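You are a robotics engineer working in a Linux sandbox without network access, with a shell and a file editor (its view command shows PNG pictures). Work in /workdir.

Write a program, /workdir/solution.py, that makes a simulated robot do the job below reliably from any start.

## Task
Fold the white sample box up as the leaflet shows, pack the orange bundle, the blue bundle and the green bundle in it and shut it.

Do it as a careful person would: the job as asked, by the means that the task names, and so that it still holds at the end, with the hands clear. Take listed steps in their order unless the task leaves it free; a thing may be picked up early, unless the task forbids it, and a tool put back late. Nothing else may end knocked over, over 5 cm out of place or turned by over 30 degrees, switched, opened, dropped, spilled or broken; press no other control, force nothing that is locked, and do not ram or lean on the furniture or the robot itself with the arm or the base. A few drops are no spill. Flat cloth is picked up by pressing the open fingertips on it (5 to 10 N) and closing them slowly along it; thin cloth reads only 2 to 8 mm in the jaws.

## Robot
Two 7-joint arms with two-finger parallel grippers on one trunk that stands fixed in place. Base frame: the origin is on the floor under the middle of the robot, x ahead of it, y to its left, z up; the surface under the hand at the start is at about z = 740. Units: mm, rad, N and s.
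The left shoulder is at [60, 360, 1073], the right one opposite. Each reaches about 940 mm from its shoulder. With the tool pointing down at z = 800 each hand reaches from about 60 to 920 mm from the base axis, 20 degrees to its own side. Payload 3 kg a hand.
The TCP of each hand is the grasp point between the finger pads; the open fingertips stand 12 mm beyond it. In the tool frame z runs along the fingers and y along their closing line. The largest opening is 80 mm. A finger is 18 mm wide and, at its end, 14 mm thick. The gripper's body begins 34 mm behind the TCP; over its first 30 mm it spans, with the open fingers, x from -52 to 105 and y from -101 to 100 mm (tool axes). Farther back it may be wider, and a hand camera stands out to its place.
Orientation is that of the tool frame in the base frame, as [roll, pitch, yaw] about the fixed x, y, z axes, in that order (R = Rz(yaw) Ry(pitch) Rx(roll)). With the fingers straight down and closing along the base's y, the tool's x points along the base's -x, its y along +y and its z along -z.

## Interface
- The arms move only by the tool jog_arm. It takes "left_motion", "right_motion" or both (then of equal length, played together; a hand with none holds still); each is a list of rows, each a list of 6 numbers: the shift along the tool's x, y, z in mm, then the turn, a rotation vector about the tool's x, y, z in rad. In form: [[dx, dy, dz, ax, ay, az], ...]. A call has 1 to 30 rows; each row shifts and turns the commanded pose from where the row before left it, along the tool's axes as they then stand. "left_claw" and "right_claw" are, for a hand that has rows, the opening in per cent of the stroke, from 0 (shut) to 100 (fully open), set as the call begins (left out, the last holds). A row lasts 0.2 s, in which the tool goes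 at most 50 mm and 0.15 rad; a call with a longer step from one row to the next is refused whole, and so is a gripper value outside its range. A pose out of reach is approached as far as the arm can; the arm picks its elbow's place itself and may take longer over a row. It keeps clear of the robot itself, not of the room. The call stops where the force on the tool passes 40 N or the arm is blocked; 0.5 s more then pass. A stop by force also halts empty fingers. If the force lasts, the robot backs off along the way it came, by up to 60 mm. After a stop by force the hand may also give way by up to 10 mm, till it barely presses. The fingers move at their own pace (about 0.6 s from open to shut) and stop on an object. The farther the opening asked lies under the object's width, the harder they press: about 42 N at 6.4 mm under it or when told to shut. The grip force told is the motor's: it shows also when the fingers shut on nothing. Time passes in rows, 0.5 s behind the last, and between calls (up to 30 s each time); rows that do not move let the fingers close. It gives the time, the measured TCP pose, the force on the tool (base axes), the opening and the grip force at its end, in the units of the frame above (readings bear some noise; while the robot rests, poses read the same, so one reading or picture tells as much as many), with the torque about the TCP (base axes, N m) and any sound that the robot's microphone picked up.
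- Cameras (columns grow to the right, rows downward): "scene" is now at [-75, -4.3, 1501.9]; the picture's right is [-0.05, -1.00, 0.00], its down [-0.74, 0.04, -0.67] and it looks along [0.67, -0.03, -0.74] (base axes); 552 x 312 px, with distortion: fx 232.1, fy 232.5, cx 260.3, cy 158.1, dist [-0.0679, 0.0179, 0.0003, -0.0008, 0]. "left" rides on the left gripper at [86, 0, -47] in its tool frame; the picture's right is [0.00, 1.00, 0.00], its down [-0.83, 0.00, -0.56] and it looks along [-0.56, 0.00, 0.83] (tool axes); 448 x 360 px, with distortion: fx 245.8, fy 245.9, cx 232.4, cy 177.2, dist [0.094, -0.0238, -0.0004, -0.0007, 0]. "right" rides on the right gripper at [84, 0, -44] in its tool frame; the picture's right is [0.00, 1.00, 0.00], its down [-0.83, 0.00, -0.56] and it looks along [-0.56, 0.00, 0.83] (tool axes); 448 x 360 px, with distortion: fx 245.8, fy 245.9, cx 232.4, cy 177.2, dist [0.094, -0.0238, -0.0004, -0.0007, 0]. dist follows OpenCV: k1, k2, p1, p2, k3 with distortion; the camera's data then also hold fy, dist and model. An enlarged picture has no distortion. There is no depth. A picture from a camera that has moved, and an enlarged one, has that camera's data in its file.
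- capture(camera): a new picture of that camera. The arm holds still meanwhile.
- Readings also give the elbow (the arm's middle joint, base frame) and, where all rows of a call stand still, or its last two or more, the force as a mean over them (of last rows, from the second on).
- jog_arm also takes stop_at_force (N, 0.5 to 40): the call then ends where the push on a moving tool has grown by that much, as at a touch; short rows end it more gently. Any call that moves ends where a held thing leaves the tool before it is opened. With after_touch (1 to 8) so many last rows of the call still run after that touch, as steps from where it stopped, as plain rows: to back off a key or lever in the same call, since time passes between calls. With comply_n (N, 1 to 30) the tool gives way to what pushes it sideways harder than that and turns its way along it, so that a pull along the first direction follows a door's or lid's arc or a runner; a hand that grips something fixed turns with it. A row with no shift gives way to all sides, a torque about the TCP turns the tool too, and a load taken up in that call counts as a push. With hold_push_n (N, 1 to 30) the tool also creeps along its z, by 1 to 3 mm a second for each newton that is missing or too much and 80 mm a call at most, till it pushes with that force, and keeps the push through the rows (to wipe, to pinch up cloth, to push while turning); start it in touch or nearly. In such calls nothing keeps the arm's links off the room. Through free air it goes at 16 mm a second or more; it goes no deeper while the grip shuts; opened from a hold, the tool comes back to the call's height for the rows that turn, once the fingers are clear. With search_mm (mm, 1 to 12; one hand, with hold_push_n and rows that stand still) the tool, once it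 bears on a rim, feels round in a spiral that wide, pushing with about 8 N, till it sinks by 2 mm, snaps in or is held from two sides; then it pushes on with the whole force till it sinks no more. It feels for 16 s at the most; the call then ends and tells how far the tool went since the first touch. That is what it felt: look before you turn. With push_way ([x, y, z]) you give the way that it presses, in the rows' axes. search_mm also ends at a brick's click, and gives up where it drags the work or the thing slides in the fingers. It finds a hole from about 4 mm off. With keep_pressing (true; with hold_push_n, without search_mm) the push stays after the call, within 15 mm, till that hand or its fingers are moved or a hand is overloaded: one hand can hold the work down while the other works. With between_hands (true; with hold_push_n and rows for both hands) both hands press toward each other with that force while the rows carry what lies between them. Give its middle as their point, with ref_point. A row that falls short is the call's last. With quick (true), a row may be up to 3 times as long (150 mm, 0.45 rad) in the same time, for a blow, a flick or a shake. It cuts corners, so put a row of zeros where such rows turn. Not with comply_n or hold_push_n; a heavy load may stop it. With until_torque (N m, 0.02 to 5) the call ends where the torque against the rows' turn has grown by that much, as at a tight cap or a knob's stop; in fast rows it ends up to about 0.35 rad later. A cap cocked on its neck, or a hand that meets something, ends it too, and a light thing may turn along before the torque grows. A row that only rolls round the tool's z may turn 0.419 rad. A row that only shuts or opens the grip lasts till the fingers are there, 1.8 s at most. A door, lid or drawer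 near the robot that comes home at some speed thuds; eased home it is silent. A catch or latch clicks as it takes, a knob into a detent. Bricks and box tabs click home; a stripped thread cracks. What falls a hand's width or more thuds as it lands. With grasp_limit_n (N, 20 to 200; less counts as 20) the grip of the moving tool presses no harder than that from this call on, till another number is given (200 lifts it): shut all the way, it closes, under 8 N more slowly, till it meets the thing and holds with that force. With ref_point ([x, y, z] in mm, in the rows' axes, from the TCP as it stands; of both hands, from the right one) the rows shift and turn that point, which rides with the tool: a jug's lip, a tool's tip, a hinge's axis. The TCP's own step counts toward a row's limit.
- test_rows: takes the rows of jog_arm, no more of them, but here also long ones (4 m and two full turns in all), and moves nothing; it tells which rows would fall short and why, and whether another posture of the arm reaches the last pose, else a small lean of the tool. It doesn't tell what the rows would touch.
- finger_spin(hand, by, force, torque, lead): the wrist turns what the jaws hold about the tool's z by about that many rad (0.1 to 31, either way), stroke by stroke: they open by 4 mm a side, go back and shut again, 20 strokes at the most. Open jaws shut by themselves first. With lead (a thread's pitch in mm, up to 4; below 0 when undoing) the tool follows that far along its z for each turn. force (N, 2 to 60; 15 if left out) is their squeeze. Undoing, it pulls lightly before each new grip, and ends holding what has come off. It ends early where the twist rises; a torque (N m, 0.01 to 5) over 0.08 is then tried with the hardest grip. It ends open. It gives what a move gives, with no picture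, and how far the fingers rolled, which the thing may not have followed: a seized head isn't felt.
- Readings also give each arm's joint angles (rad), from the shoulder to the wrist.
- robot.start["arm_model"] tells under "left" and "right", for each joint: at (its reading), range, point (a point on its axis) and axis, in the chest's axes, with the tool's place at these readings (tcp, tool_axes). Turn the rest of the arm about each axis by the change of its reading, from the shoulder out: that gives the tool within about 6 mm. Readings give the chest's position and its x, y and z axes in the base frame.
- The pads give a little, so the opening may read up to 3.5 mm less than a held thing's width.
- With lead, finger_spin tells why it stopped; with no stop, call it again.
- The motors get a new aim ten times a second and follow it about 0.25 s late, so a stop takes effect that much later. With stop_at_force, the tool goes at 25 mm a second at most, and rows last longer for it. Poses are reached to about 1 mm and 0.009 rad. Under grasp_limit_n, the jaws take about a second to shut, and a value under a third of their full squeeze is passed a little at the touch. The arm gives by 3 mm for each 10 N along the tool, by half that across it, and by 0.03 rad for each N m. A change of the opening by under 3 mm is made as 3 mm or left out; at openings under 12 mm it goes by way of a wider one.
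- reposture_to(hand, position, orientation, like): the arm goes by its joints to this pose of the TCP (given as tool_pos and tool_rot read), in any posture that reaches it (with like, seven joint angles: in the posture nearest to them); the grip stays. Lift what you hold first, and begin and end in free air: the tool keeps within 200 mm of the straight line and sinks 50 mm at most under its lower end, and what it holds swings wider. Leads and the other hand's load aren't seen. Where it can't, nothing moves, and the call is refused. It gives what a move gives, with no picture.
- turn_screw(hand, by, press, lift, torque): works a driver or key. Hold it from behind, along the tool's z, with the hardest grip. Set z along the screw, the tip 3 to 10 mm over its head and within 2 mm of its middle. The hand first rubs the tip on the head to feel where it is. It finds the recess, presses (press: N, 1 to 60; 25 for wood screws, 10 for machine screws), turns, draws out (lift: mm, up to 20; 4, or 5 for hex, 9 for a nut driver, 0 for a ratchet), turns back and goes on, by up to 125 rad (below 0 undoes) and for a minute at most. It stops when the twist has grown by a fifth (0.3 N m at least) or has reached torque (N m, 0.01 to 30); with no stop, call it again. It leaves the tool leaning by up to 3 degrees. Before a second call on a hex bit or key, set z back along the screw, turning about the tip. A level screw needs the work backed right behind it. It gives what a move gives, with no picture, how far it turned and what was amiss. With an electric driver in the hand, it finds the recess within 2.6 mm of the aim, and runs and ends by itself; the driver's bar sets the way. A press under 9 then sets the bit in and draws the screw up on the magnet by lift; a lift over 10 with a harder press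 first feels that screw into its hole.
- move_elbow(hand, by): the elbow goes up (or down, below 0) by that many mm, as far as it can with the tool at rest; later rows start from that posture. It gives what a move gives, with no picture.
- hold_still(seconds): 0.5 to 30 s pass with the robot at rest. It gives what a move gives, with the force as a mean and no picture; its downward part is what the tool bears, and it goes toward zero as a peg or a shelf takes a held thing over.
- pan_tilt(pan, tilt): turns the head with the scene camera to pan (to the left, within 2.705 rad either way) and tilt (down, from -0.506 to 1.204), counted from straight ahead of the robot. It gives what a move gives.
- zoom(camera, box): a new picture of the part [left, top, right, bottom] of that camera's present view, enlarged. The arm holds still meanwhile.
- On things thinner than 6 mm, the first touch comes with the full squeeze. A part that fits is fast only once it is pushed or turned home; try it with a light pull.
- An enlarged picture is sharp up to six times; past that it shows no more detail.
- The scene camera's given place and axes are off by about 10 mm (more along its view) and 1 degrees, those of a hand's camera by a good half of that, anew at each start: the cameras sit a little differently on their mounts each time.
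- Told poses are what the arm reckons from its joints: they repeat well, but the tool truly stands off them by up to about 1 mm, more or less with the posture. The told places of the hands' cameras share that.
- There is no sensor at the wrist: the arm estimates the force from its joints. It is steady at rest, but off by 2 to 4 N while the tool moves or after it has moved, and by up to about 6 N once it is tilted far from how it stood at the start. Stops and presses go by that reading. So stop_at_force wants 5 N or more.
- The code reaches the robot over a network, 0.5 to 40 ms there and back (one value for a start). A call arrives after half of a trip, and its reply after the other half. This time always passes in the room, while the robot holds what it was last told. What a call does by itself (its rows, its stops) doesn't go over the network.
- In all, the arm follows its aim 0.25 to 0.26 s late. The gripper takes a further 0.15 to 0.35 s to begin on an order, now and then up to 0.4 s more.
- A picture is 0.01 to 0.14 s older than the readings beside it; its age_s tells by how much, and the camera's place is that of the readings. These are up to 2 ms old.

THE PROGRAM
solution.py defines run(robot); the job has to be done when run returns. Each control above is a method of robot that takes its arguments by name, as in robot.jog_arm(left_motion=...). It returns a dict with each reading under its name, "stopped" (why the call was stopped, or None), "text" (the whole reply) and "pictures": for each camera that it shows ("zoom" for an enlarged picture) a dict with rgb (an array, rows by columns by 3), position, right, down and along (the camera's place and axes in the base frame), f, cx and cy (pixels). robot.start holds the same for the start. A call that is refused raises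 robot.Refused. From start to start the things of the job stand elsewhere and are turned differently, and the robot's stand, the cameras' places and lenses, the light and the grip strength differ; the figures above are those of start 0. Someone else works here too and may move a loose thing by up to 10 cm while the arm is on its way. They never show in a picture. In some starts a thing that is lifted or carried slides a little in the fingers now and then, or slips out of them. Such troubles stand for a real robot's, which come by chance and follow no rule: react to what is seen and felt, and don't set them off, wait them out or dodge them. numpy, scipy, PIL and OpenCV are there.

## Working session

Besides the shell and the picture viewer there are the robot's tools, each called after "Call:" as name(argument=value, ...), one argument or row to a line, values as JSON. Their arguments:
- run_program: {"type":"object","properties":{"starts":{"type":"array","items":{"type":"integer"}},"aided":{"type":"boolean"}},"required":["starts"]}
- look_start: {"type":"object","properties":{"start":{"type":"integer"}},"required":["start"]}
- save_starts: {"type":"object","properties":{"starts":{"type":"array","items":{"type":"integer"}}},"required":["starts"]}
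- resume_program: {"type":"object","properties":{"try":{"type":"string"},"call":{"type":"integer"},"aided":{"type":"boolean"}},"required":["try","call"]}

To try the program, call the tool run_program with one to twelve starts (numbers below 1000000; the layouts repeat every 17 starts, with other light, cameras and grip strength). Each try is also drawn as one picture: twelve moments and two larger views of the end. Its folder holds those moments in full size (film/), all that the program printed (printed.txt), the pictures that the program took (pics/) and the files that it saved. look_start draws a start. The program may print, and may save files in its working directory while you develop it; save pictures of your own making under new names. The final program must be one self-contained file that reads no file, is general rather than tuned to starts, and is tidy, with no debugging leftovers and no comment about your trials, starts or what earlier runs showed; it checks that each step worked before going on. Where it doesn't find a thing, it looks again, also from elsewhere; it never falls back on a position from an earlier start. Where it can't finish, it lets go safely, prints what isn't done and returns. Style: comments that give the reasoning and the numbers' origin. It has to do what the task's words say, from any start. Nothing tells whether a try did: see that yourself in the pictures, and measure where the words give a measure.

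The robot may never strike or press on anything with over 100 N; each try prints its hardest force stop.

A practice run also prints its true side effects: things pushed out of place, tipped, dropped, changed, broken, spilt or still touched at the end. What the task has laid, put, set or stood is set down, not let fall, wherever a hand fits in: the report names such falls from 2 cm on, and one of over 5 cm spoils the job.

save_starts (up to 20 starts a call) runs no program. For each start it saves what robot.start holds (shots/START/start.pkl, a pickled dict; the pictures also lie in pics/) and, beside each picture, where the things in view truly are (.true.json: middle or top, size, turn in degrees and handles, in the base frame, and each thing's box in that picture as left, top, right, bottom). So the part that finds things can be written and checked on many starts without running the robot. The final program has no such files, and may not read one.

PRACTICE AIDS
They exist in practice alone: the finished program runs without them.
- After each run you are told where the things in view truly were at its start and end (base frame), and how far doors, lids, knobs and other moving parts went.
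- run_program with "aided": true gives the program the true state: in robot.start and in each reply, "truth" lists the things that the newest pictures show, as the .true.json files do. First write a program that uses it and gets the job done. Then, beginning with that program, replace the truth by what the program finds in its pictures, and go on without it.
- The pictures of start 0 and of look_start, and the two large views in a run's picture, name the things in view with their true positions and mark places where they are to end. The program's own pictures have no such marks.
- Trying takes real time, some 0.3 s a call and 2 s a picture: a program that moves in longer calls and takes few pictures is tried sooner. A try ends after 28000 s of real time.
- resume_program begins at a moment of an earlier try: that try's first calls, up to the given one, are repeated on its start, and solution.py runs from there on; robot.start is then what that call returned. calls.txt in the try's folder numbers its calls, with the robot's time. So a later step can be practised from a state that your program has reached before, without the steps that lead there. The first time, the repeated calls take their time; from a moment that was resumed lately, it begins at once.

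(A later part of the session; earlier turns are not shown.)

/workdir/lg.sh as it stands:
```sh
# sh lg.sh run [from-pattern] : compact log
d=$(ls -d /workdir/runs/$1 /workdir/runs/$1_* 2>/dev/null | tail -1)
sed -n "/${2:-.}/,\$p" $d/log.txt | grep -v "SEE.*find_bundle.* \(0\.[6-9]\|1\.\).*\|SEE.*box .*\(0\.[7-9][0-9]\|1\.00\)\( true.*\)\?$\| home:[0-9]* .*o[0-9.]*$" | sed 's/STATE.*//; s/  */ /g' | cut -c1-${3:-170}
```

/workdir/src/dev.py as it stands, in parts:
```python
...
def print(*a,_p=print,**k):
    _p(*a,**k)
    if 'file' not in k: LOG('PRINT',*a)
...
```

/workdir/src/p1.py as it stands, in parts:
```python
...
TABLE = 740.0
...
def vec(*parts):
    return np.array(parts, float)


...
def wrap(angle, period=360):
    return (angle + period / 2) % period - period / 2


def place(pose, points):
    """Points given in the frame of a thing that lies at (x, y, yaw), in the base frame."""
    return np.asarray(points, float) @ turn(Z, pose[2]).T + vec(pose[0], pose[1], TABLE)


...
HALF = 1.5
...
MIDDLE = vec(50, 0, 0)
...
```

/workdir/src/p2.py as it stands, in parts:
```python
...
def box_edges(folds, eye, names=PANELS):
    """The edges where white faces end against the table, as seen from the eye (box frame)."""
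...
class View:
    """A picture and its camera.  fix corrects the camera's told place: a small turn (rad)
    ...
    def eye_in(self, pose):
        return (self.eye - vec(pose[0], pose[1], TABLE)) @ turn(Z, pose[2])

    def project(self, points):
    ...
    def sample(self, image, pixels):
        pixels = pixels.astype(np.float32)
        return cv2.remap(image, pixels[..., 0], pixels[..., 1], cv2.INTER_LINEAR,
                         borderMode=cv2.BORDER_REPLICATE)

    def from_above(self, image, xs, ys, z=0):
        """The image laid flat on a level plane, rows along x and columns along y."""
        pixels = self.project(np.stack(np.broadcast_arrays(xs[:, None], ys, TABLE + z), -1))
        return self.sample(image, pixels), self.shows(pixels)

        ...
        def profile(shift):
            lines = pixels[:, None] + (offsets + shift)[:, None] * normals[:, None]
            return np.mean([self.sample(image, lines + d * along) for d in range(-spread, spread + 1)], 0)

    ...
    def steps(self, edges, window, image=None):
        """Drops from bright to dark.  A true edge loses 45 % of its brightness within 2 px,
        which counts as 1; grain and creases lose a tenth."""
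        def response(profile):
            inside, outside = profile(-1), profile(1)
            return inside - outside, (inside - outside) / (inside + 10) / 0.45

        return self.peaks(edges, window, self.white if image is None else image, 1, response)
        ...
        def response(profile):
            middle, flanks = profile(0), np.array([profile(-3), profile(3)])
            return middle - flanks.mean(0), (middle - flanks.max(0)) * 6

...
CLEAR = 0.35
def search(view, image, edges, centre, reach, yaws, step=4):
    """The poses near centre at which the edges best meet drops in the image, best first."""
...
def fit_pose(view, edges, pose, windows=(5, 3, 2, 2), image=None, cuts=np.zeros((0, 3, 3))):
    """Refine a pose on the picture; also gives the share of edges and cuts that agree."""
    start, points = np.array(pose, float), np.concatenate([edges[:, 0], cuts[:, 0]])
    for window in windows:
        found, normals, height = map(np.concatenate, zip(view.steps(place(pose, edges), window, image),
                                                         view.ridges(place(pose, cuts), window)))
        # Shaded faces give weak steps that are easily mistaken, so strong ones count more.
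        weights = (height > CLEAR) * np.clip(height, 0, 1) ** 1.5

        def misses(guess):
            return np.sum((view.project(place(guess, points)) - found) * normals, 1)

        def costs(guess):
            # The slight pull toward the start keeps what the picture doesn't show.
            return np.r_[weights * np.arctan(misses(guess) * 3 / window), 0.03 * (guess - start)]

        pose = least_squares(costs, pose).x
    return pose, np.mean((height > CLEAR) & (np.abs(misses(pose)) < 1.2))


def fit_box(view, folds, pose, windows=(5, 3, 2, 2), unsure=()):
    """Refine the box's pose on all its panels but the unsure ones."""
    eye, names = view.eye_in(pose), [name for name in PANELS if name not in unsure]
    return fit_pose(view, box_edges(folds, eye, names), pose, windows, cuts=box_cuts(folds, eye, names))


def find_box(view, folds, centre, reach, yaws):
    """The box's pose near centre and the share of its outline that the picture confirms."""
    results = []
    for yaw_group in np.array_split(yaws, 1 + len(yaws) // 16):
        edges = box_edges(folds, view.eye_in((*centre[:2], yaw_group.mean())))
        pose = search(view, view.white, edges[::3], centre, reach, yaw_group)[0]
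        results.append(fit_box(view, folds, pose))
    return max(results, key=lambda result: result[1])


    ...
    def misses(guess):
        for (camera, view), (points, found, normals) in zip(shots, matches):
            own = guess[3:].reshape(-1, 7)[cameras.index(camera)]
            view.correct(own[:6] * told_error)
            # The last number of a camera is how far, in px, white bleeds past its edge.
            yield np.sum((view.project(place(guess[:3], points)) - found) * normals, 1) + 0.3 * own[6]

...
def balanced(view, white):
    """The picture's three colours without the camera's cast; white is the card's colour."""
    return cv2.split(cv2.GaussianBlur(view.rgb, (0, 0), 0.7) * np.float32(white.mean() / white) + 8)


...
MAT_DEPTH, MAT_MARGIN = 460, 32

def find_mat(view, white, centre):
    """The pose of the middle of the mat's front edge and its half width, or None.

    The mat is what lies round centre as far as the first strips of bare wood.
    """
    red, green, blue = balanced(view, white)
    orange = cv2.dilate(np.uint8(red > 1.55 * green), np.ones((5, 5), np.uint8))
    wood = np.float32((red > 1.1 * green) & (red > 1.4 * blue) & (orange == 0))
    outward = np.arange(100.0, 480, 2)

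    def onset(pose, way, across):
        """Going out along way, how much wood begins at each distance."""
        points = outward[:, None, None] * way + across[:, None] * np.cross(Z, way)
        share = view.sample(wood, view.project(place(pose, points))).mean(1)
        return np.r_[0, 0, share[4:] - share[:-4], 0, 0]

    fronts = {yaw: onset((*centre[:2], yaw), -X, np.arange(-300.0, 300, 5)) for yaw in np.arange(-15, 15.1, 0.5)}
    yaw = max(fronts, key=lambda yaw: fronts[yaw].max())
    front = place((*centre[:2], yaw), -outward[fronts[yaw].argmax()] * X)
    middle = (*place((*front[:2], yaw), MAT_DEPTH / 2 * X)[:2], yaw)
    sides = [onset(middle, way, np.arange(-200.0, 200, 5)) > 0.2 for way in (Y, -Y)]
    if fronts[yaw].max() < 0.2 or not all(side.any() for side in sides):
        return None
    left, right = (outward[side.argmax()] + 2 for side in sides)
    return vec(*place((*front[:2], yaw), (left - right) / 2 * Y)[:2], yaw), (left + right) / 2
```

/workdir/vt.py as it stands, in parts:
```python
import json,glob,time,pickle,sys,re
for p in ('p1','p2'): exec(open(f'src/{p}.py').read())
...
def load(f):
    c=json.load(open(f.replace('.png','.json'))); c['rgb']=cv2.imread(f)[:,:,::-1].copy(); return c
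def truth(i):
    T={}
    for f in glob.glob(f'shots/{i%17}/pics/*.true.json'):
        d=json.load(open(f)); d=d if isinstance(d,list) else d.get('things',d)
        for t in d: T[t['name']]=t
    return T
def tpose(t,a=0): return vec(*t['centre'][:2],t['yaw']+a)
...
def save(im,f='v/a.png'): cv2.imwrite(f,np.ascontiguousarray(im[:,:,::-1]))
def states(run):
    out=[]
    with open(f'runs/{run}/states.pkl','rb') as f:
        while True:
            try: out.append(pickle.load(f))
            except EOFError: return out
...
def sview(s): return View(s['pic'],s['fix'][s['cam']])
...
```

```bash
cd /workdir && sed -i 's|glob.glob(f.shots/{i%17}/pics/\*.true.json.)|glob.glob(f"shots/{i if os.path.isdir(f'"'"'shots/{i}'"'"') else i%17}/pics/*.true.json")|; s/^import json,glob/import os,json,glob/' vt.py && grep -n "shots/" vt.py; nproc; cat > /tmp/a.py <<'E'
exec(open('vt.py').read())
from multiprocessing import Pool
yaws=np.arange(0,360,3.)
def area(v,p,d=12):
    e=box_edges({},v.eye_in(p)); o=e[:,1]-e[:,0]
    i,u=(v.sample(v.white,v.project(place(p,e[:,0]+s*d*o))[None])[0] for s in(-1,1))
    return np.mean(np.clip((i-u)/(i+10)/.45,-1,1))
def one(a):
    f,i=a; v=View(load(f)); tp=tpose(truth(i)['white sample box'],90); R=[]
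    for g in np.array_split(yaws,1+len(yaws)//16):
        e=box_edges({},v.eye_in((620,0,g.mean())))
        p0=search(v,v.white,e[::3],vec(620,0),400,g)[0]
        p,s=fit_box(v,{},p0); q,_=fit_box(v,{},p0,(8,6,5))
        e=box_edges({},v.eye_in(q)); h=v.steps(place(q,e),3)[2]
        R.append((abs(wrap(p[2]-tp[2]))<6 and np.hypot(*(p-tp)[:2])<45,s,np.mean(h>CLEAR),np.mean(np.clip(h,0,1)),area(v,q)))
    R=np.array(R); g=R[:,0]>0
    return '%s '%i+' '.join('%.2f/%.2f'%(R[g,k].max() if g.any() else 0,R[~g,k].max()) for k in(1,2,3,4))+'  %s'%(tp.round())
L=[(f'shots/{i}/pics/000_scene.png',i) for i in sorted(map(int,os.listdir('shots')))]+[(sorted(glob.glob(f'runs/044_start{i}/pics/*scene.png'))[1],i) for i in(1,2,5,13)]
for r in Pool(2).imap(one,L): print(r)
E
python3 /tmp/a.py
```

```text
8:    for f in glob.glob(f"shots/{i if os.path.isdir(f'shots/{i}') else i%17}/pics/*.true.json"):
2
0 0.99/0.53 1.00/0.84 0.97/0.80 0.97/0.75  [571. -52.   0.]
1 0.96/0.60 0.98/0.87 0.92/0.78 0.95/0.74  [ 582. -143.   -5.]
2 0.43/0.43 0.99/0.77 0.91/0.69 0.72/0.48  [ 660. -161.  182.]
3 0.88/0.53 1.00/0.79 0.98/0.77 0.96/0.73  [ 587. -117.    0.]
4 1.00/0.50 1.00/0.83 0.98/0.80 0.98/0.71  [563. -58.   6.]
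5 0.99/0.53 1.00/0.88 0.97/0.85 0.97/0.77  [ 582. -170.   22.]
6 0.50/0.38 0.98/0.78 0.94/0.72 0.91/0.68  [573. -61. -10.]
7 0.79/0.41 1.00/0.83 0.97/0.78 0.96/0.72  [ 555. -131.    8.]
8 1.00/0.47 1.00/0.82 0.96/0.76 0.97/0.78  [546. -51.  -7.]
9 0.99/0.55 1.00/0.87 0.96/0.82 0.98/0.75  [592. -16.   9.]
10 1.00/0.54 1.00/0.84 0.98/0.81 0.98/0.74  [591.  33.  -4.]
11 0.74/0.45 1.00/0.85 0.97/0.81 0.93/0.72  [ 585. -101.   -7.]
12 0.99/0.46 0.99/0.83 0.96/0.77 0.97/0.74  [590.  48.  -5.]
13 0.99/0.54 1.00/0.86 0.98/0.83 0.98/0.74  [607.  37.  -5.]
14 0.99/0.50 1.00/0.79 0.97/0.76 0.97/0.72  [584. -86.   6.]
15 0.63/0.48 1.00/0.87 0.95/0.82 0.88/0.69  [ 591. -148.    7.]
16 0.98/0.46 1.00/0.84 0.97/0.77 0.95/0.72  [604. -26.   3.]
18 0.83/0.49 0.99/0.81 0.94/0.76 0.93/0.68  [ 582. -143.   -5.]
19 1.00/0.53 1.00/0.83 0.98/0.79 0.93/0.70  [ 660. -161.  182.]
20 1.00/0.48 1.00/0.80 0.97/0.77 0.95/0.72  [ 587. -117.    0.]
21 0.46/0.45 0.98/0.80 0.96/0.77 0.78/0.62  [563. -58.   6.]
22 0.98/0.55 0.99/0.88 0.95/0.83 0.96/0.71  [ 582. -170.   22.]
23 1.00/0.60 1.00/0.88 0.97/0.84 0.98/0.80  [573. -62. -10.]
24 0.58/0.46 0.99/0.79 0.98/0.77 0.93/0.70  [ 555. -131.    8.]
25 1.00/0.50 1.00/0.79 0.97/0.77 0.97/0.76  [546. -51.  -7.]
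26 0.72/0.54 0.98/0.85 0.96/0.80 0.90/0.71  [592. -15.   9.]
27 0.96/0.44 0.99/0.82 0.96/0.77 0.97/0.69  [591.  33.  -4.]
28 1.00/0.51 1.00/0.79 0.95/0.75 0.94/0.72  [ 585. -101.   -7.]
29 1.00/0.51 1.00/0.83 0.98/0.80 0.97/0.77  [590.  47.  -5.]
30 1.00/0.57 1.00/0.84 0.98/0.81 0.97/0.75  [607.  37.  -5.]
31 0.94/0.58 0.99/0.81 0.93/0.76 0.95/0.74  [584. -86.   6.]
32 1.00/0.54 1.00/0.83 0.94/0.75 0.93/0.73  [ 591. -148.    7.]
33 1.00/0.51 1.00/0.86 0.97/0.81 0.95/0.70  [604. -26.   3.]
34 0.43/0.48 0.99/0.79 0.93/0.77 0.67/0.71  [571. -52.   0.]
36 0.90/0.47 0.93/0.79 0.89/0.75 0.82/0.67  [ 660. -161.  182.]
53 0.89/0.43 0.94/0.76 0.88/0.70 0.84/0.66  [ 660. -161.  182.]
70 1.00/0.48 1.00/0.83 0.97/0.81 0.93/0.75  [ 660. -161.  182.]
1 0.96/0.59 0.98/0.86 0.92/0.78 0.95/0.75  [ 582. -143.   -5.]
2 0.43/0.44 0.98/0.77 0.91/0.69 0.72/0.48  [ 660. -161.  182.]
5 0.98/0.56 0.99/0.87 0.97/0.85 0.97/0.76  [ 582. -170.   22.]
13 0.99/0.54 1.00/0.86 0.98/0.83 0.98/0.72  [607.  37.  -5.]
```

```bash
cd /workdir && python3 - <<'E'
import re
p='src/p2.py'; s=open(p).read()
s=s.replace("return pose, np.mean((height > CLEAR) & (np.abs(misses(pose)) < 1.2))","return pose, np.mean((height > CLEAR) & (np.abs(misses(pose)) < 0.6 * windows[-1]))")
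s=s.replace('''def find_box(view, folds, centre, reach, yaws):''','''def find_box(view, folds, centre, reach, yaws, windows=(5, 3, 2, 2)):''')
s=s.replace("results.append(fit_box(view, folds, pose))","results.append(fit_box(view, folds, pose, windows))")
s=s.replace('''        def response(profile):
            middle, flanks = profile(0), np.array([profile(-3), profile(3)])
''','''        def response(profile):
            beside = 2 + 2 * self.focal[0] / np.linalg.norm(cuts[0, 0] - self.eye)
            middle, flanks = profile(0), np.array([profile(-beside), profile(beside)])
''')
a=s.index("def find_mat(");
s=s[:a]+'''def find_mat(view, white, centre):
    """The pose of the middle of the mat's front edge and its half width, or None.

    The robot faces its table squarely.  The mat is what lies round centre as far as the
    first strips of bare wood.
    """
    red, green, blue = balanced(view, white)
    orange = cv2.dilate(np.uint8(red > 1.55 * green), np.ones((5, 5), np.uint8))
    wood = np.float32((red > 1.1 * green) & (red > 1.4 * blue) & (orange == 0))
    outward = np.arange(100.0, 480, 2)

    def first_wood(start, way, half_width):
        across = np.arange(-half_width, half_width, 5.0)[:, None] * np.cross(Z, way)
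        share = view.sample(wood, view.project(vec(*start, TABLE) + outward[:, None, None] * way + across)).mean(1)
        onset = np.r_[0, 0, share[4:] - share[:-4], 0, 0] > 0.2
        return outward[onset.argmax()] + 2 if onset.any() else np.nan

    front = centre[0] - first_wood(centre[:2], -X, 300)
    left, right = (first_wood((front + MAT_DEPTH / 2, centre[1]), way, 200) for way in (Y, -Y))
    return None if np.isnan(left + right) else (vec(front, centre[1] + (left - right) / 2, 0), (left + right) / 2)
'''
open(p,'w').write(s)
E
cat > /tmp/a.py <<'E'
exec(open('vt.py').read())
from multiprocessing import Pool
def one(a):
    f,i=a; v=View(load(f)); tp=tpose(truth(i)['white sample box'],90)
    p,s=find_box(v,{},vec(620,0),400,np.arange(0,360,3.),(8,6,5)); e=p-tp; e[2]=wrap(e[2])
    return '%s %s %.2f'%(i,e.round(),s)
L=[(f'shots/{i}/pics/000_scene.png',i) for i in sorted(map(int,os.listdir('shots')))]+[(sorted(glob.glob(f'runs/044_start{i}/pics/*scene.png'))[1],i) for i in(1,2,5,13)]
print(' | '.join(Pool(2).map(one,L)))
for r in ('043_start0','044_start1','044_start2','044_start5','044_start13'):
  if os.path.exists(f'runs/{r}/states.pkl'):
    for s in states(r):
        if 'found_mat' in s['where']:
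            v=sview(s); card = place(s['box'], [[(u, w, 2 * HALF) for u in range(-100, 201, 20) for w in range(-100, 101, 20)]])
            print(r,find_mat(v,np.median(v.sample(v.rgb, v.project(card))[0], 0),place(s['box'],MIDDLE)))
            if r.endswith('t2'): save(v.from_above(v.rgb,np.arange(350,950.),np.arange(-500,350.))[0].astype(np.uint8)[::-1,::-1])
E
python3 /tmp/a.py
```

```text
0 [-8. 15. -0.] 0.99 | 1 [11.  7.  0.] 0.98 | 2 [25. 14. -1.] 0.79 | 3 [ 18. -20.   1.] 1.00 | 4 [11. 22.  1.] 1.00 | 5 [ 7.  1. -1.] 0.99 | 6 [26.  5.  0.] 0.98 | 7 [-19.  -8.  -0.] 0.99 | 8 [  1. -13.  -1.] 1.00 | 9 [-15.  14.   0.] 0.99 | 10 [-0.  9.  0.] 1.00 | 11 [18. -9. -1.] 0.99 | 12 [-25.  10.   1.] 0.99 | 13 [  2. -13.  -0.] 0.99 | 14 [ 2. 23.  0.] 1.00 | 15 [-19.  -0.   0.] 0.99 | 16 [-26.   9.   0.] 0.97 | 18 [  4. -17.   0.] 0.97 | 19 [20. -7. -2.] 0.97 | 20 [2. 4. 1.] 0.98 | 21 [ 17. -12.   0.] 0.98 | 22 [-13.  27.  -0.] 0.99 | 23 [ 13. -21.   0.] 0.99 | 24 [ 12. -24.  -1.] 0.99 | 25 [ 8. 14.  1.] 1.00 | 26 [16. 10. -1.] 0.98 | 27 [-10.  -4.   1.] 0.99 | 28 [ -5. -14.  -1.] 1.00 | 29 [ -3. -14.   0.] 1.00 | 30 [ 2. 17.  0.] 1.00 | 31 [ 28. -19.   0.] 0.98 | 32 [-7. -0. -0.] 0.98 | 33 [ 2. 24.  1.] 0.95 | 34 [23.  6.  1.] 0.75 | 36 [13.  7. -0.] 0.85 | 53 [-11. -10.  -1.] 0.89 | 70 [-5. 17.  0.] 0.97 | 1 [11.  7.  0.] 0.98 | 2 [25. 14. -1.] 0.78 | 5 [ 7.  1. -1.] 0.97 | 13 [  2. -13.  -0.] 0.99
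044_start1 (array([424.62, -76.28,   0.  ]), np.float64(310.0))
044_start2 (array([426.38, -74.81,   0.  ]), np.float64(310.0))
044_start5 (array([ 474.4 , -123.48,    0.  ]), np.float64(310.0))
044_start13 (array([475.76,  73.34,   0.  ]), np.float64(310.0))
```

View /workdir/v/a.png

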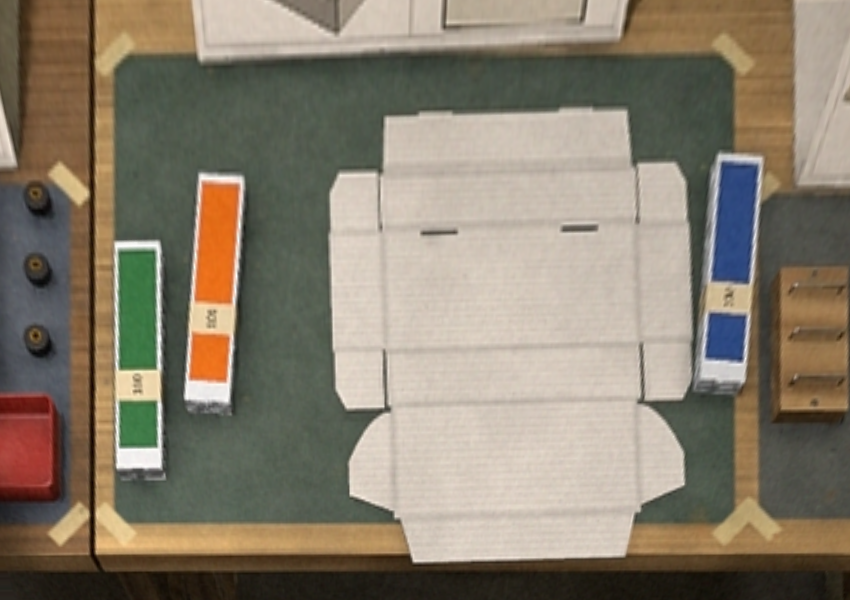

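```bash
cd /workdir && sh lg.sh 044_start13 "STAGE fold_front" 230 | sed -n '1,75p'
```

```text
STAGE fold_front call 164 
#165 t283 roll_front:1072 l F[1 0 2] d[-0.9 -0.6 0.9] o79.5 r F[0 1 2] d[-0.2 0.8 1. ] o0.0
#166 t286 hold_down:818 l F[-1 1 7] d[ 0.1 -0.1 3. ] o79.5
#167 t287 hold_down:820 l F[-6 6 25] d[ 0.2 -0.1 2.9] o79.5
 SEE confirm_box:755 box [525.7 47. 0. ] 0.59 true (525, 48, 0, 0)
 SEE search_box:750 find_box [525.7 47. 0. ] 0.59
#169 t288 roll_front:1077 r F[2 0 2] d[-0. 0.1 0.4] o0.0
#170 t294 roll_front:1078 r F[-2 2 0] d[ 0.2 -0. 0.6] o0.0 box=(526,48,0,0) IW=6.4 WT=7.2 RF=88.4 FW=72.9 LS=88.6 RS=89.2 LF=88.2
#171 t296 roll_front:1079 r F[1 0 2] d[-0.4 0.5 0.4] o0.0 IW=1.4 WT=1.4 FW=33.2 RF=86.7 LF=85.2
#172 t298 roll_front:1080 r F[0 1 2] d[0.6 0.4 0.8] o40.0
#173 t299 roll_front:1083 l F[ 0 -1 -1] d[ -1.4 0.4 -10.4] o79.5 box=(525,48,0,0)
#174 t302 hold_down:818 l F[-3 3 9] d[ 0.6 -0.6 2.9] o79.8
#175 t303 hold_down:820 l F[-5 6 26] d[ 0.7 -0.8 2.7] o79.8 box=(526,48,0,0)
#176 t308 roll_front:1085 r F[-7 -1 6] d[-2.6 0.6 2.1] o39.7 box=(526,47,0,0) RF=95.2 WT=49.7 IW=11.9 FW=90.7
#177 t309 roll_front:1087 r F[-4 0 8] d[-0.9 0.7 2.6] o40.0 WT=64.7 IW=11.4
#178 t309 roll_front:1087 r F[-3 1 8] d[-0.1 0.8 3.2] o40.0 WT=82.1
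#179 t310 roll_front:1087 r F[-2 1 10] d[0. 0.7 3.8] o40.3 RF=94.3 WT=91.8
#180 t311 roll_front:1087 r F[-1 1 12] d[-0.1 0.6 4.4] o40.6 RF=93.6 WT=98.4 IW=14.5 RS=90.6
#181 t313 roll_front:1088 r F[2 0 4] d[1.6 0.6 4.4] o35.1 RF=92.3 IW=34.7 STOP stopped in row 5 (right hand): the held thing left the tool; the commanded pose is now the measured one
#182 t314 roll_front:1088 r F[2 0 5] d[1.7 0.4 3.2] o34.5 RF=91.2 IW=37.2 STOP stopped in row 2 (right hand): the held thing left the tool; the commanded pose is now the measured one
#183 t316 roll_front:1088 r F[4 2 5] d[1.2 0.4 2.3] o34.5 RF=90.2 IW=38.8 WT=97.9 STOP stopped in row 2 (right hand): the held thing left the tool; the commanded pose is now the measured one
#184 t316 roll_front:1088 r F[2 1 9] d[0.3 0.4 0.6] o34.2 IW=41.5 WT=98.5
#185 t318 roll_front:1089 r F[4 0 6] d[-0.1 0.3 0.5] o28.4 IW=55.1
#186 t319 roll_front:1090 r F[6 2 8] d[1.1 0.1 1.8] o29.9 IW=59.2
#187 t321 roll_front:1091 r F[-4 -2 12] d[-3.2 0. 2.8] o13.9 box=(527,47,0,0) IW=109.5 WT=68.6
#188 t322 roll_front:1096 r F[0 0 5] d[1.3 0.2 2.9] o11.9 BW=0.5 IW=108.8 WT=71.3 STOP stopped in row 1 (left hand): the force on the tool passed its limit at 40 N (the readings are from after the stop); the commanded pose is n
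PRINT While trying to lock the front wall: stopped in row 1 (left hand): the force on the tool passed its limit at 40 N (the readings are from after the stop); the commanded pose is now the measured one
#189 t323 let_go:582 l F[2 1 2] d[-0.9 -0.3 0. ] o79.5 box=(527,47,0,1)
#190 t325 let_go:583 l F[ 0 0 -1] d[ 0.5 0.1 -0.9] o79.5 box=(528,48,0,1)
#191 t326 let_go:584 l F[ 1 0 -1] d[-0.4 -0.1 0. ] o79.5 LF=89.9 LS=90.7
#192 t328 let_go:582 r F[1 1 1] d[ 0.2 0.3 -0.4] o27.3 box=(528,48,0,0) RF=89.6 FW=89.8 WT=69.8 BW=-0.1
#193 t329 let_go:583 r F[0 0 1] d[ 0.2 -1.2 -1.6] o27.3
#194 t330 let_go:584 r F[1 0 0] d[-0.4 0.4 0.6] o27.3
#197 t337 roll_front:1072 l F[-1 0 0] d[-0.2 -0.6 -1. ] o79.5 r F[0 1 2] d[ 0. -0.2 -0.2] o0.0
#198 t339 hold_down:818 l F[-1 3 8] d[ 0.5 -0.1 3. ] o79.8
#199 t340 hold_down:820 l F[-5 7 24] d[ 0.5 -0.1 2.9] o79.8
 SEE confirm_box:755 box [529.1 46.9 -0.1] 0.59 true (528, 48, 0, 0)
 SEE search_box:750 find_box [529.1 46.9 -0.1] 0.60
#201 t342 roll_front:1077 r F[0 0 2] d[-0.7 -0.2 0.1] o0.0
#202 t347 roll_front:1078 r F[-1 1 0] d[-0.1 -0.1 -0.2] o0.0 IW=108.3
#203 t350 roll_front:1079 r F[ 2 -1 2] d[-0.5 -0.6 0.7] o0.0
#204 t352 roll_front:1080 r F[3 0 2] d[-1. -0.6 0.6] o40.0
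#205 t353 roll_front:1083 l F[ 0 1 -2] d[ -0.4 -0.1 -10.5] o79.5
#206 t356 hold_down:818 l F[-1 2 6] d[ 0.5 -0.4 3. ] o79.5 box=(528,47,0,0)
#207 t357 hold_down:820 l F[-5 7 25] d[ 0.5 -0.4 2.8] o79.5 IW=107.7
#208 t362 roll_front:1085 r F[ 1 -1 2] d[-0.7 -0. -0.3] o40.0 box=(529,47,0,0) IW=107.2
#209 t363 roll_front:1087 r F[1 1 3] d[-0.5 -0.3 0.1] o40.0
#210 t364 roll_front:1087 r F[2 1 3] d[-0.5 0.5 -0.4] o40.0
#211 t364 roll_front:1087 r F[1 1 3] d[-1. -0.7 -0.2] o40.0
#212 t365 roll_front:1087 r F[2 0 3] d[-1. -0.6 -0.5] o40.0
#213 t366 roll_front:1088 r F[-1 0 3] d[-0.7 -0.2 -0.2] o33.9
#214 t369 roll_front:1089 r F[1 2 1] d[ 0.4 -0.2 -0.9] o29.9 IW=106.6
#215 t370 roll_front:1090 r F[1 1 1] d[-0.6 0. -0.3] o29.9
#216 t371 roll_front:1091 r F[-6 -3 5] d[-1.7 0. 0.8] o11.9 box=(531,47,0,1) BW=0.5 FW=90.4 IW=111.1 WT=68.9
#217 t373 roll_front:1096 r F[7 1 2] d[3.6 0.2 1.4] o10.1 BW=1.3
#218 t374 roll_front:1096 r F[7 2 1] d[3.8 0.3 0.4] o9.3
#219 t376 roll_front:1096 r F[ 9 3 -1] d[ 2.9 0.5 -1.3] o9.0 BW=0.6 IW=111.9 WT=68.1
#220 t377 roll_front:1096 r F[9 2 5] d[4.1 0.3 1.6] o9.9 box=(531,47,0,2) BW=1.8 IW=105.6 WT=74.7
#221 t379 roll_front:1096 r F[10 1 5] d[5. 0.2 2.6] o12.2 BW=2.4 IW=100.4 WT=80.0 HEARD click, click
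#222 t380 roll_front:1096 r F[7 3 6] d[5. 0.1 2.7] o15.1 IW=99.8 WT=80.7
#223 t382 roll_front:1097 r F[0 1 0] d[5.5 0.3 4.3] o35.7 box=(531,47,0,0) BW=0.0 IW=98.8 FW=89.5 SHORT rightrow 1 (row 1: the arm can't take that pose from this posture; short by 0.0 mm and 0.052 rad)
#224 t384 roll_front:1099 r F[1 2 0] d[-5.5 -0.6 -5.2] o35.7
#225 t385 roll_front:1100 l F[2 2 0] d[ -1.9 0.9 -12. ] o79.5 box=(530,47,0,0)
STAGE fold_lid_flaps call 228 
#235 t395 lift_flap:959 l F[1 0 0] d[ 1.1 0.2 -0.4] o0.0 r F[-1 0 1] d[-0.9 -0.8 -1.5] o69.9
#236 t397 hold_down:818 r F[-3 -1 10] d[-0.2 -0.7 3.1] o69.9
#237 t398 hold_down:820 r F[-10 -6 30] d[-0.2 -0.7 2.9] o69.9
 SEE confirm_box:755 box [531.1 46.3 0.1] 0.62 true (530, 47, 0, 0)
 SEE search_box:750 find_box [531.1 46.3 0.1] 0.62
#239 t400 lift_flap:963 l F[1 1 2] d[ 0.3 -0. 0.4] o0.0
#240 t402 lift_flap:966 l F[-1 10 3] d[0.4 4.9 0.4] o0.0 box=(531,47,0,0)
#241 t404 lift_flap:967 l F[-3 9 6] d[0.8 3.6 2.8] o0.0 box=(531,48,0,0) LW=55.3
#242 t406 lift_flap:970 l F[3 1 3] d[ 0.5 -0.6 1.5] o0.0 LW=162.3
#243 t415 lift_flap:971 hold_still
#244 t418 lift_flap:972 l F[0 1 0] d[ 0.4 -0. 0. ] o0.0 LW=96.9
```

```bash
cd /workdir && sh lg.sh 044_start13 "STAGE fold_lid_flaps" 210 | sed -n '22,150p' | grep -v "find_box\|confirm_box\|hold_down:818"
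```

```text
#260 t440 lift_flap:967 r F[-2 -8 7] d[ 1.1 -3.4 1.7] o0.0 box=(532,47,0,0) RW=52.9
#261 t442 lift_flap:970 r F[1 2 6] d[0.7 0.9 1.1] o0.0 RW=162.6
#262 t450 lift_flap:971 hold_still RW=163.1
#263 t454 lift_flap:972 r F[1 1 1] d[ 0.5 -0.1 -0.2] o0.0 RW=97.1
#264 t455 lift_flap:973 l F[ 1 -1 -1] d[ -1.5 0.9 -14.5] o69.6 box=(531,48,0,0)
 SEE look_at_box:732 box [532.1 46.4 0.1] 0.64 true (531, 48, 0, 0)
 SEE look_at_box:743 fit_folds [(('wing', -1), 111.0)] 0.41
 SEE look_at_box:746 box [532. 46.5 0.1] 0.62 true (531, 48, 0, 0)
 SEE look_at_box:732 box [531.9 46.6 0.1] 0.62 true (531, 48, 0, 0)
#274 t465 lift_tuck:1139 l F[0 2 1] d[ 0.6 -0.8 -0.2] o0.0 r F[1 1 1] d[ 0.7 -0.5 -1. ] o80.0
#276 t469 hold_down:820 r F[-10 -6 30] d[ 1. -0.5 3. ] o80.0 box=(532,48,0,0)
#278 t471 lift_tuck:1143 l F[1 2 1] d[ 0.1 -0.1 1. ] o0.0
#279 t473 lift_tuck:1146 l F[15 1 0] d[4.6 1.5 2.9] o0.0 box=(530,46,1,0) TK=2.2
#280 t477 lift_tuck:1147 l F[7 2 0] d[1.9 0.7 1.9] o0.0 TK=50.1
#281 t478 lift_tuck:1149 l F[2 2 0] d[ 0.4 -0.9 0.4] o0.0 box=(531,47,1,0) TK=20.6
#282 t480 lift_tuck:1150 hold_still
#283 t483 lift_tuck:1151 l F[ 2 1 -1] d[ 0.2 -1.2 0.3] o0.0
#284 t484 lift_tuck:1152 r F[0 1 0] d[ 0.2 -1.2 -15. ] o80.0 box=(531,46,1,0)
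 SEE look_at_box:732 box [523.8 45.5 0.7] 0.54 true (531, 46, 1, 0)
 SEE look_at_box:743 fit_folds [('tuck', 38.0)] 0.93
 SEE look_at_box:746 box [524.7 45.6 0.7] 0.56 true (531, 46, 1, 0)
STAGE pack call 286 
 SEE look_at_box:732 box [524.8 45.6 0.7] 0.55 true (531, 46, 1, 0)
#294 t495 pick:885 l F[0 1 0] d[ 0.8 -0.7 1.5] o50.5
#295 t496 pick:886 l F[ 0 -1 1] d[ 0.4 -0.7 0.9] o50.5
#296 t499 pick:888 l F[-1 -1 1] d[ 0.3 -0.6 0.7] o43.5 or=(793,284,748,-1,0)
#297 t502 pack_one:1179 l F[ 1 1 -2] d[-0.3 -1.2 0. ] o43.5 or=(528,45,819,-89,0)
#299 t503 pack_one:1187 l F[ 2 -1 -2] d[-0.1 -0.6 0.5] o43.5 or=(528,47,820,-89,0)
#300 t506 set_down:892 l F[1 1 0] d[ 0.2 -1.7 -0.6] o43.5 or=(528,46,754,-89,1)
#301 t507 set_down:893 l F[0 1 0] d[ 0.3 -0.5 -0.3] o53.6 box=(530,46,1,0) or=(527,47,751,-89,0)
#302 t509 set_down:894 l F[ 0 1 -1] d[-0.4 -0.5 0.3] o53.6
 SEE look_at_box:732 box [523.8 45.8 0.8] 0.56 true (530, 46, 1, 0)
 SEE look_at_box:732 box [523.7 45.6 0.7] 0.56 true (530, 46, 1, 0)
#311 t516 pick:885 r F[1 1 2] d[-0.1 0.3 -0.2] o51.0
#312 t518 pick:886 r F[2 2 2] d[-0.4 -0.4 0.2] o51.0
#313 t520 pick:888 r F[2 1 2] d[-0.4 -0.4 0.1] o43.5 bl=(622,-200,748,7,0)
#314 t523 pack_one:1179 r F[0 0 1] d[ 0.3 -0.7 0.7] o43.5 bl=(527,45,821,90,0)
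#316 t524 pack_one:1187 r F[0 0 0] d[-0. -0.6 0.4] o43.5 bl=(527,47,820,90,0)
#317 t527 set_down:892 r F[0 1 1] d[ 0.2 -0.5 0.4] o43.5 bl=(527,47,767,91,0)
#318 t528 set_down:893 r F[0 1 2] d[ 0.2 -0.7 0.4] o53.6
#319 t530 set_down:894 r F[0 1 2] d[0.2 0.2 0.8] o53.6
 SEE look_at_box:732 box [523.7 45.5 0.7] 0.56 true (530, 46, 1, 0)
 SEE look_at_box:732 box [523.7 45.5 0.7] 0.54 true (530, 46, 1, 0)
#327 t538 pick:885 l F[1 1 0] d[-0.2 0.7 -0.9] o50.5
#328 t539 pick:886 l F[0 1 1] d[-0.5 0. -1.1] o50.5
#329 t542 pick:888 l F[0 1 1] d[-0.3 0.1 -1. ] o43.5 gr=(679,352,748,-1,0)
#330 t545 pack_one:1179 l F[ 1 2 -1] d[1. 0.8 0.2] o43.5 gr=(528,46,821,-90,0)
#332 t546 pack_one:1187 l F[ 1 2 -2] d[ 0.8 0.4 -0.1] o43.5 gr=(528,46,821,-89,0)
#333 t548 set_down:892 l F[0 0 0] d[ 0.1 0.5 -0.6] o43.5 gr=(527,46,783,-89,0)
#334 t550 set_down:893 l F[0 0 2] d[ 0.1 0.5 -0.6] o53.6
#335 t551 set_down:894 l F[1 1 0] d[ 0.2 -0.4 0.3] o53.6
 SEE look_at_box:732 box [523.8 45.7 0.8] 0.54 true (530, 46, 1, 0)
STAGE shut call 338 
#339 t557 close_lid:1238 l F[2 0 0] d[0.7 0.1 0.2] o79.5 r F[0 1 1] d[-0.3 0.4 -1.3] o31.6
#341 t561 hold_down:820 r F[-2 -1 21] d[-0.2 0.4 -1.3] o31.3 or=(528,47,751,-89,0)
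PRINT While trying to shut the lid: the holding fingers did not come down on the card
#342 t562 let_go:582 l F[1 0 1] d[0. 0. 0.] o79.5 gr=(527,47,783,-89,0)
#343 t564 let_go:583 l F[0 1 1] d[ 0.1 -0.1 0.6] o79.5 FW=90.0
#344 t565 let_go:584 l F[0 1 1] d[-0.2 0. -0.1] o79.5
#345 t566 let_go:582 r F[-1 0 17] d[0.3 0.1 0. ] o46.1 or=(527,47,751,-89,0) bl=(527,46,767,91,0) gr=(527,46,783,-89,0)
#346 t568 let_go:583 r F[2 2 1] d[ 0.4 -1. -6.4] o47.3
#347 t569 let_go:584 r F[1 1 1] d[ 0.1 -0.1 -0.4] o47.3
PRINT The box is folded, packed and shut.
```

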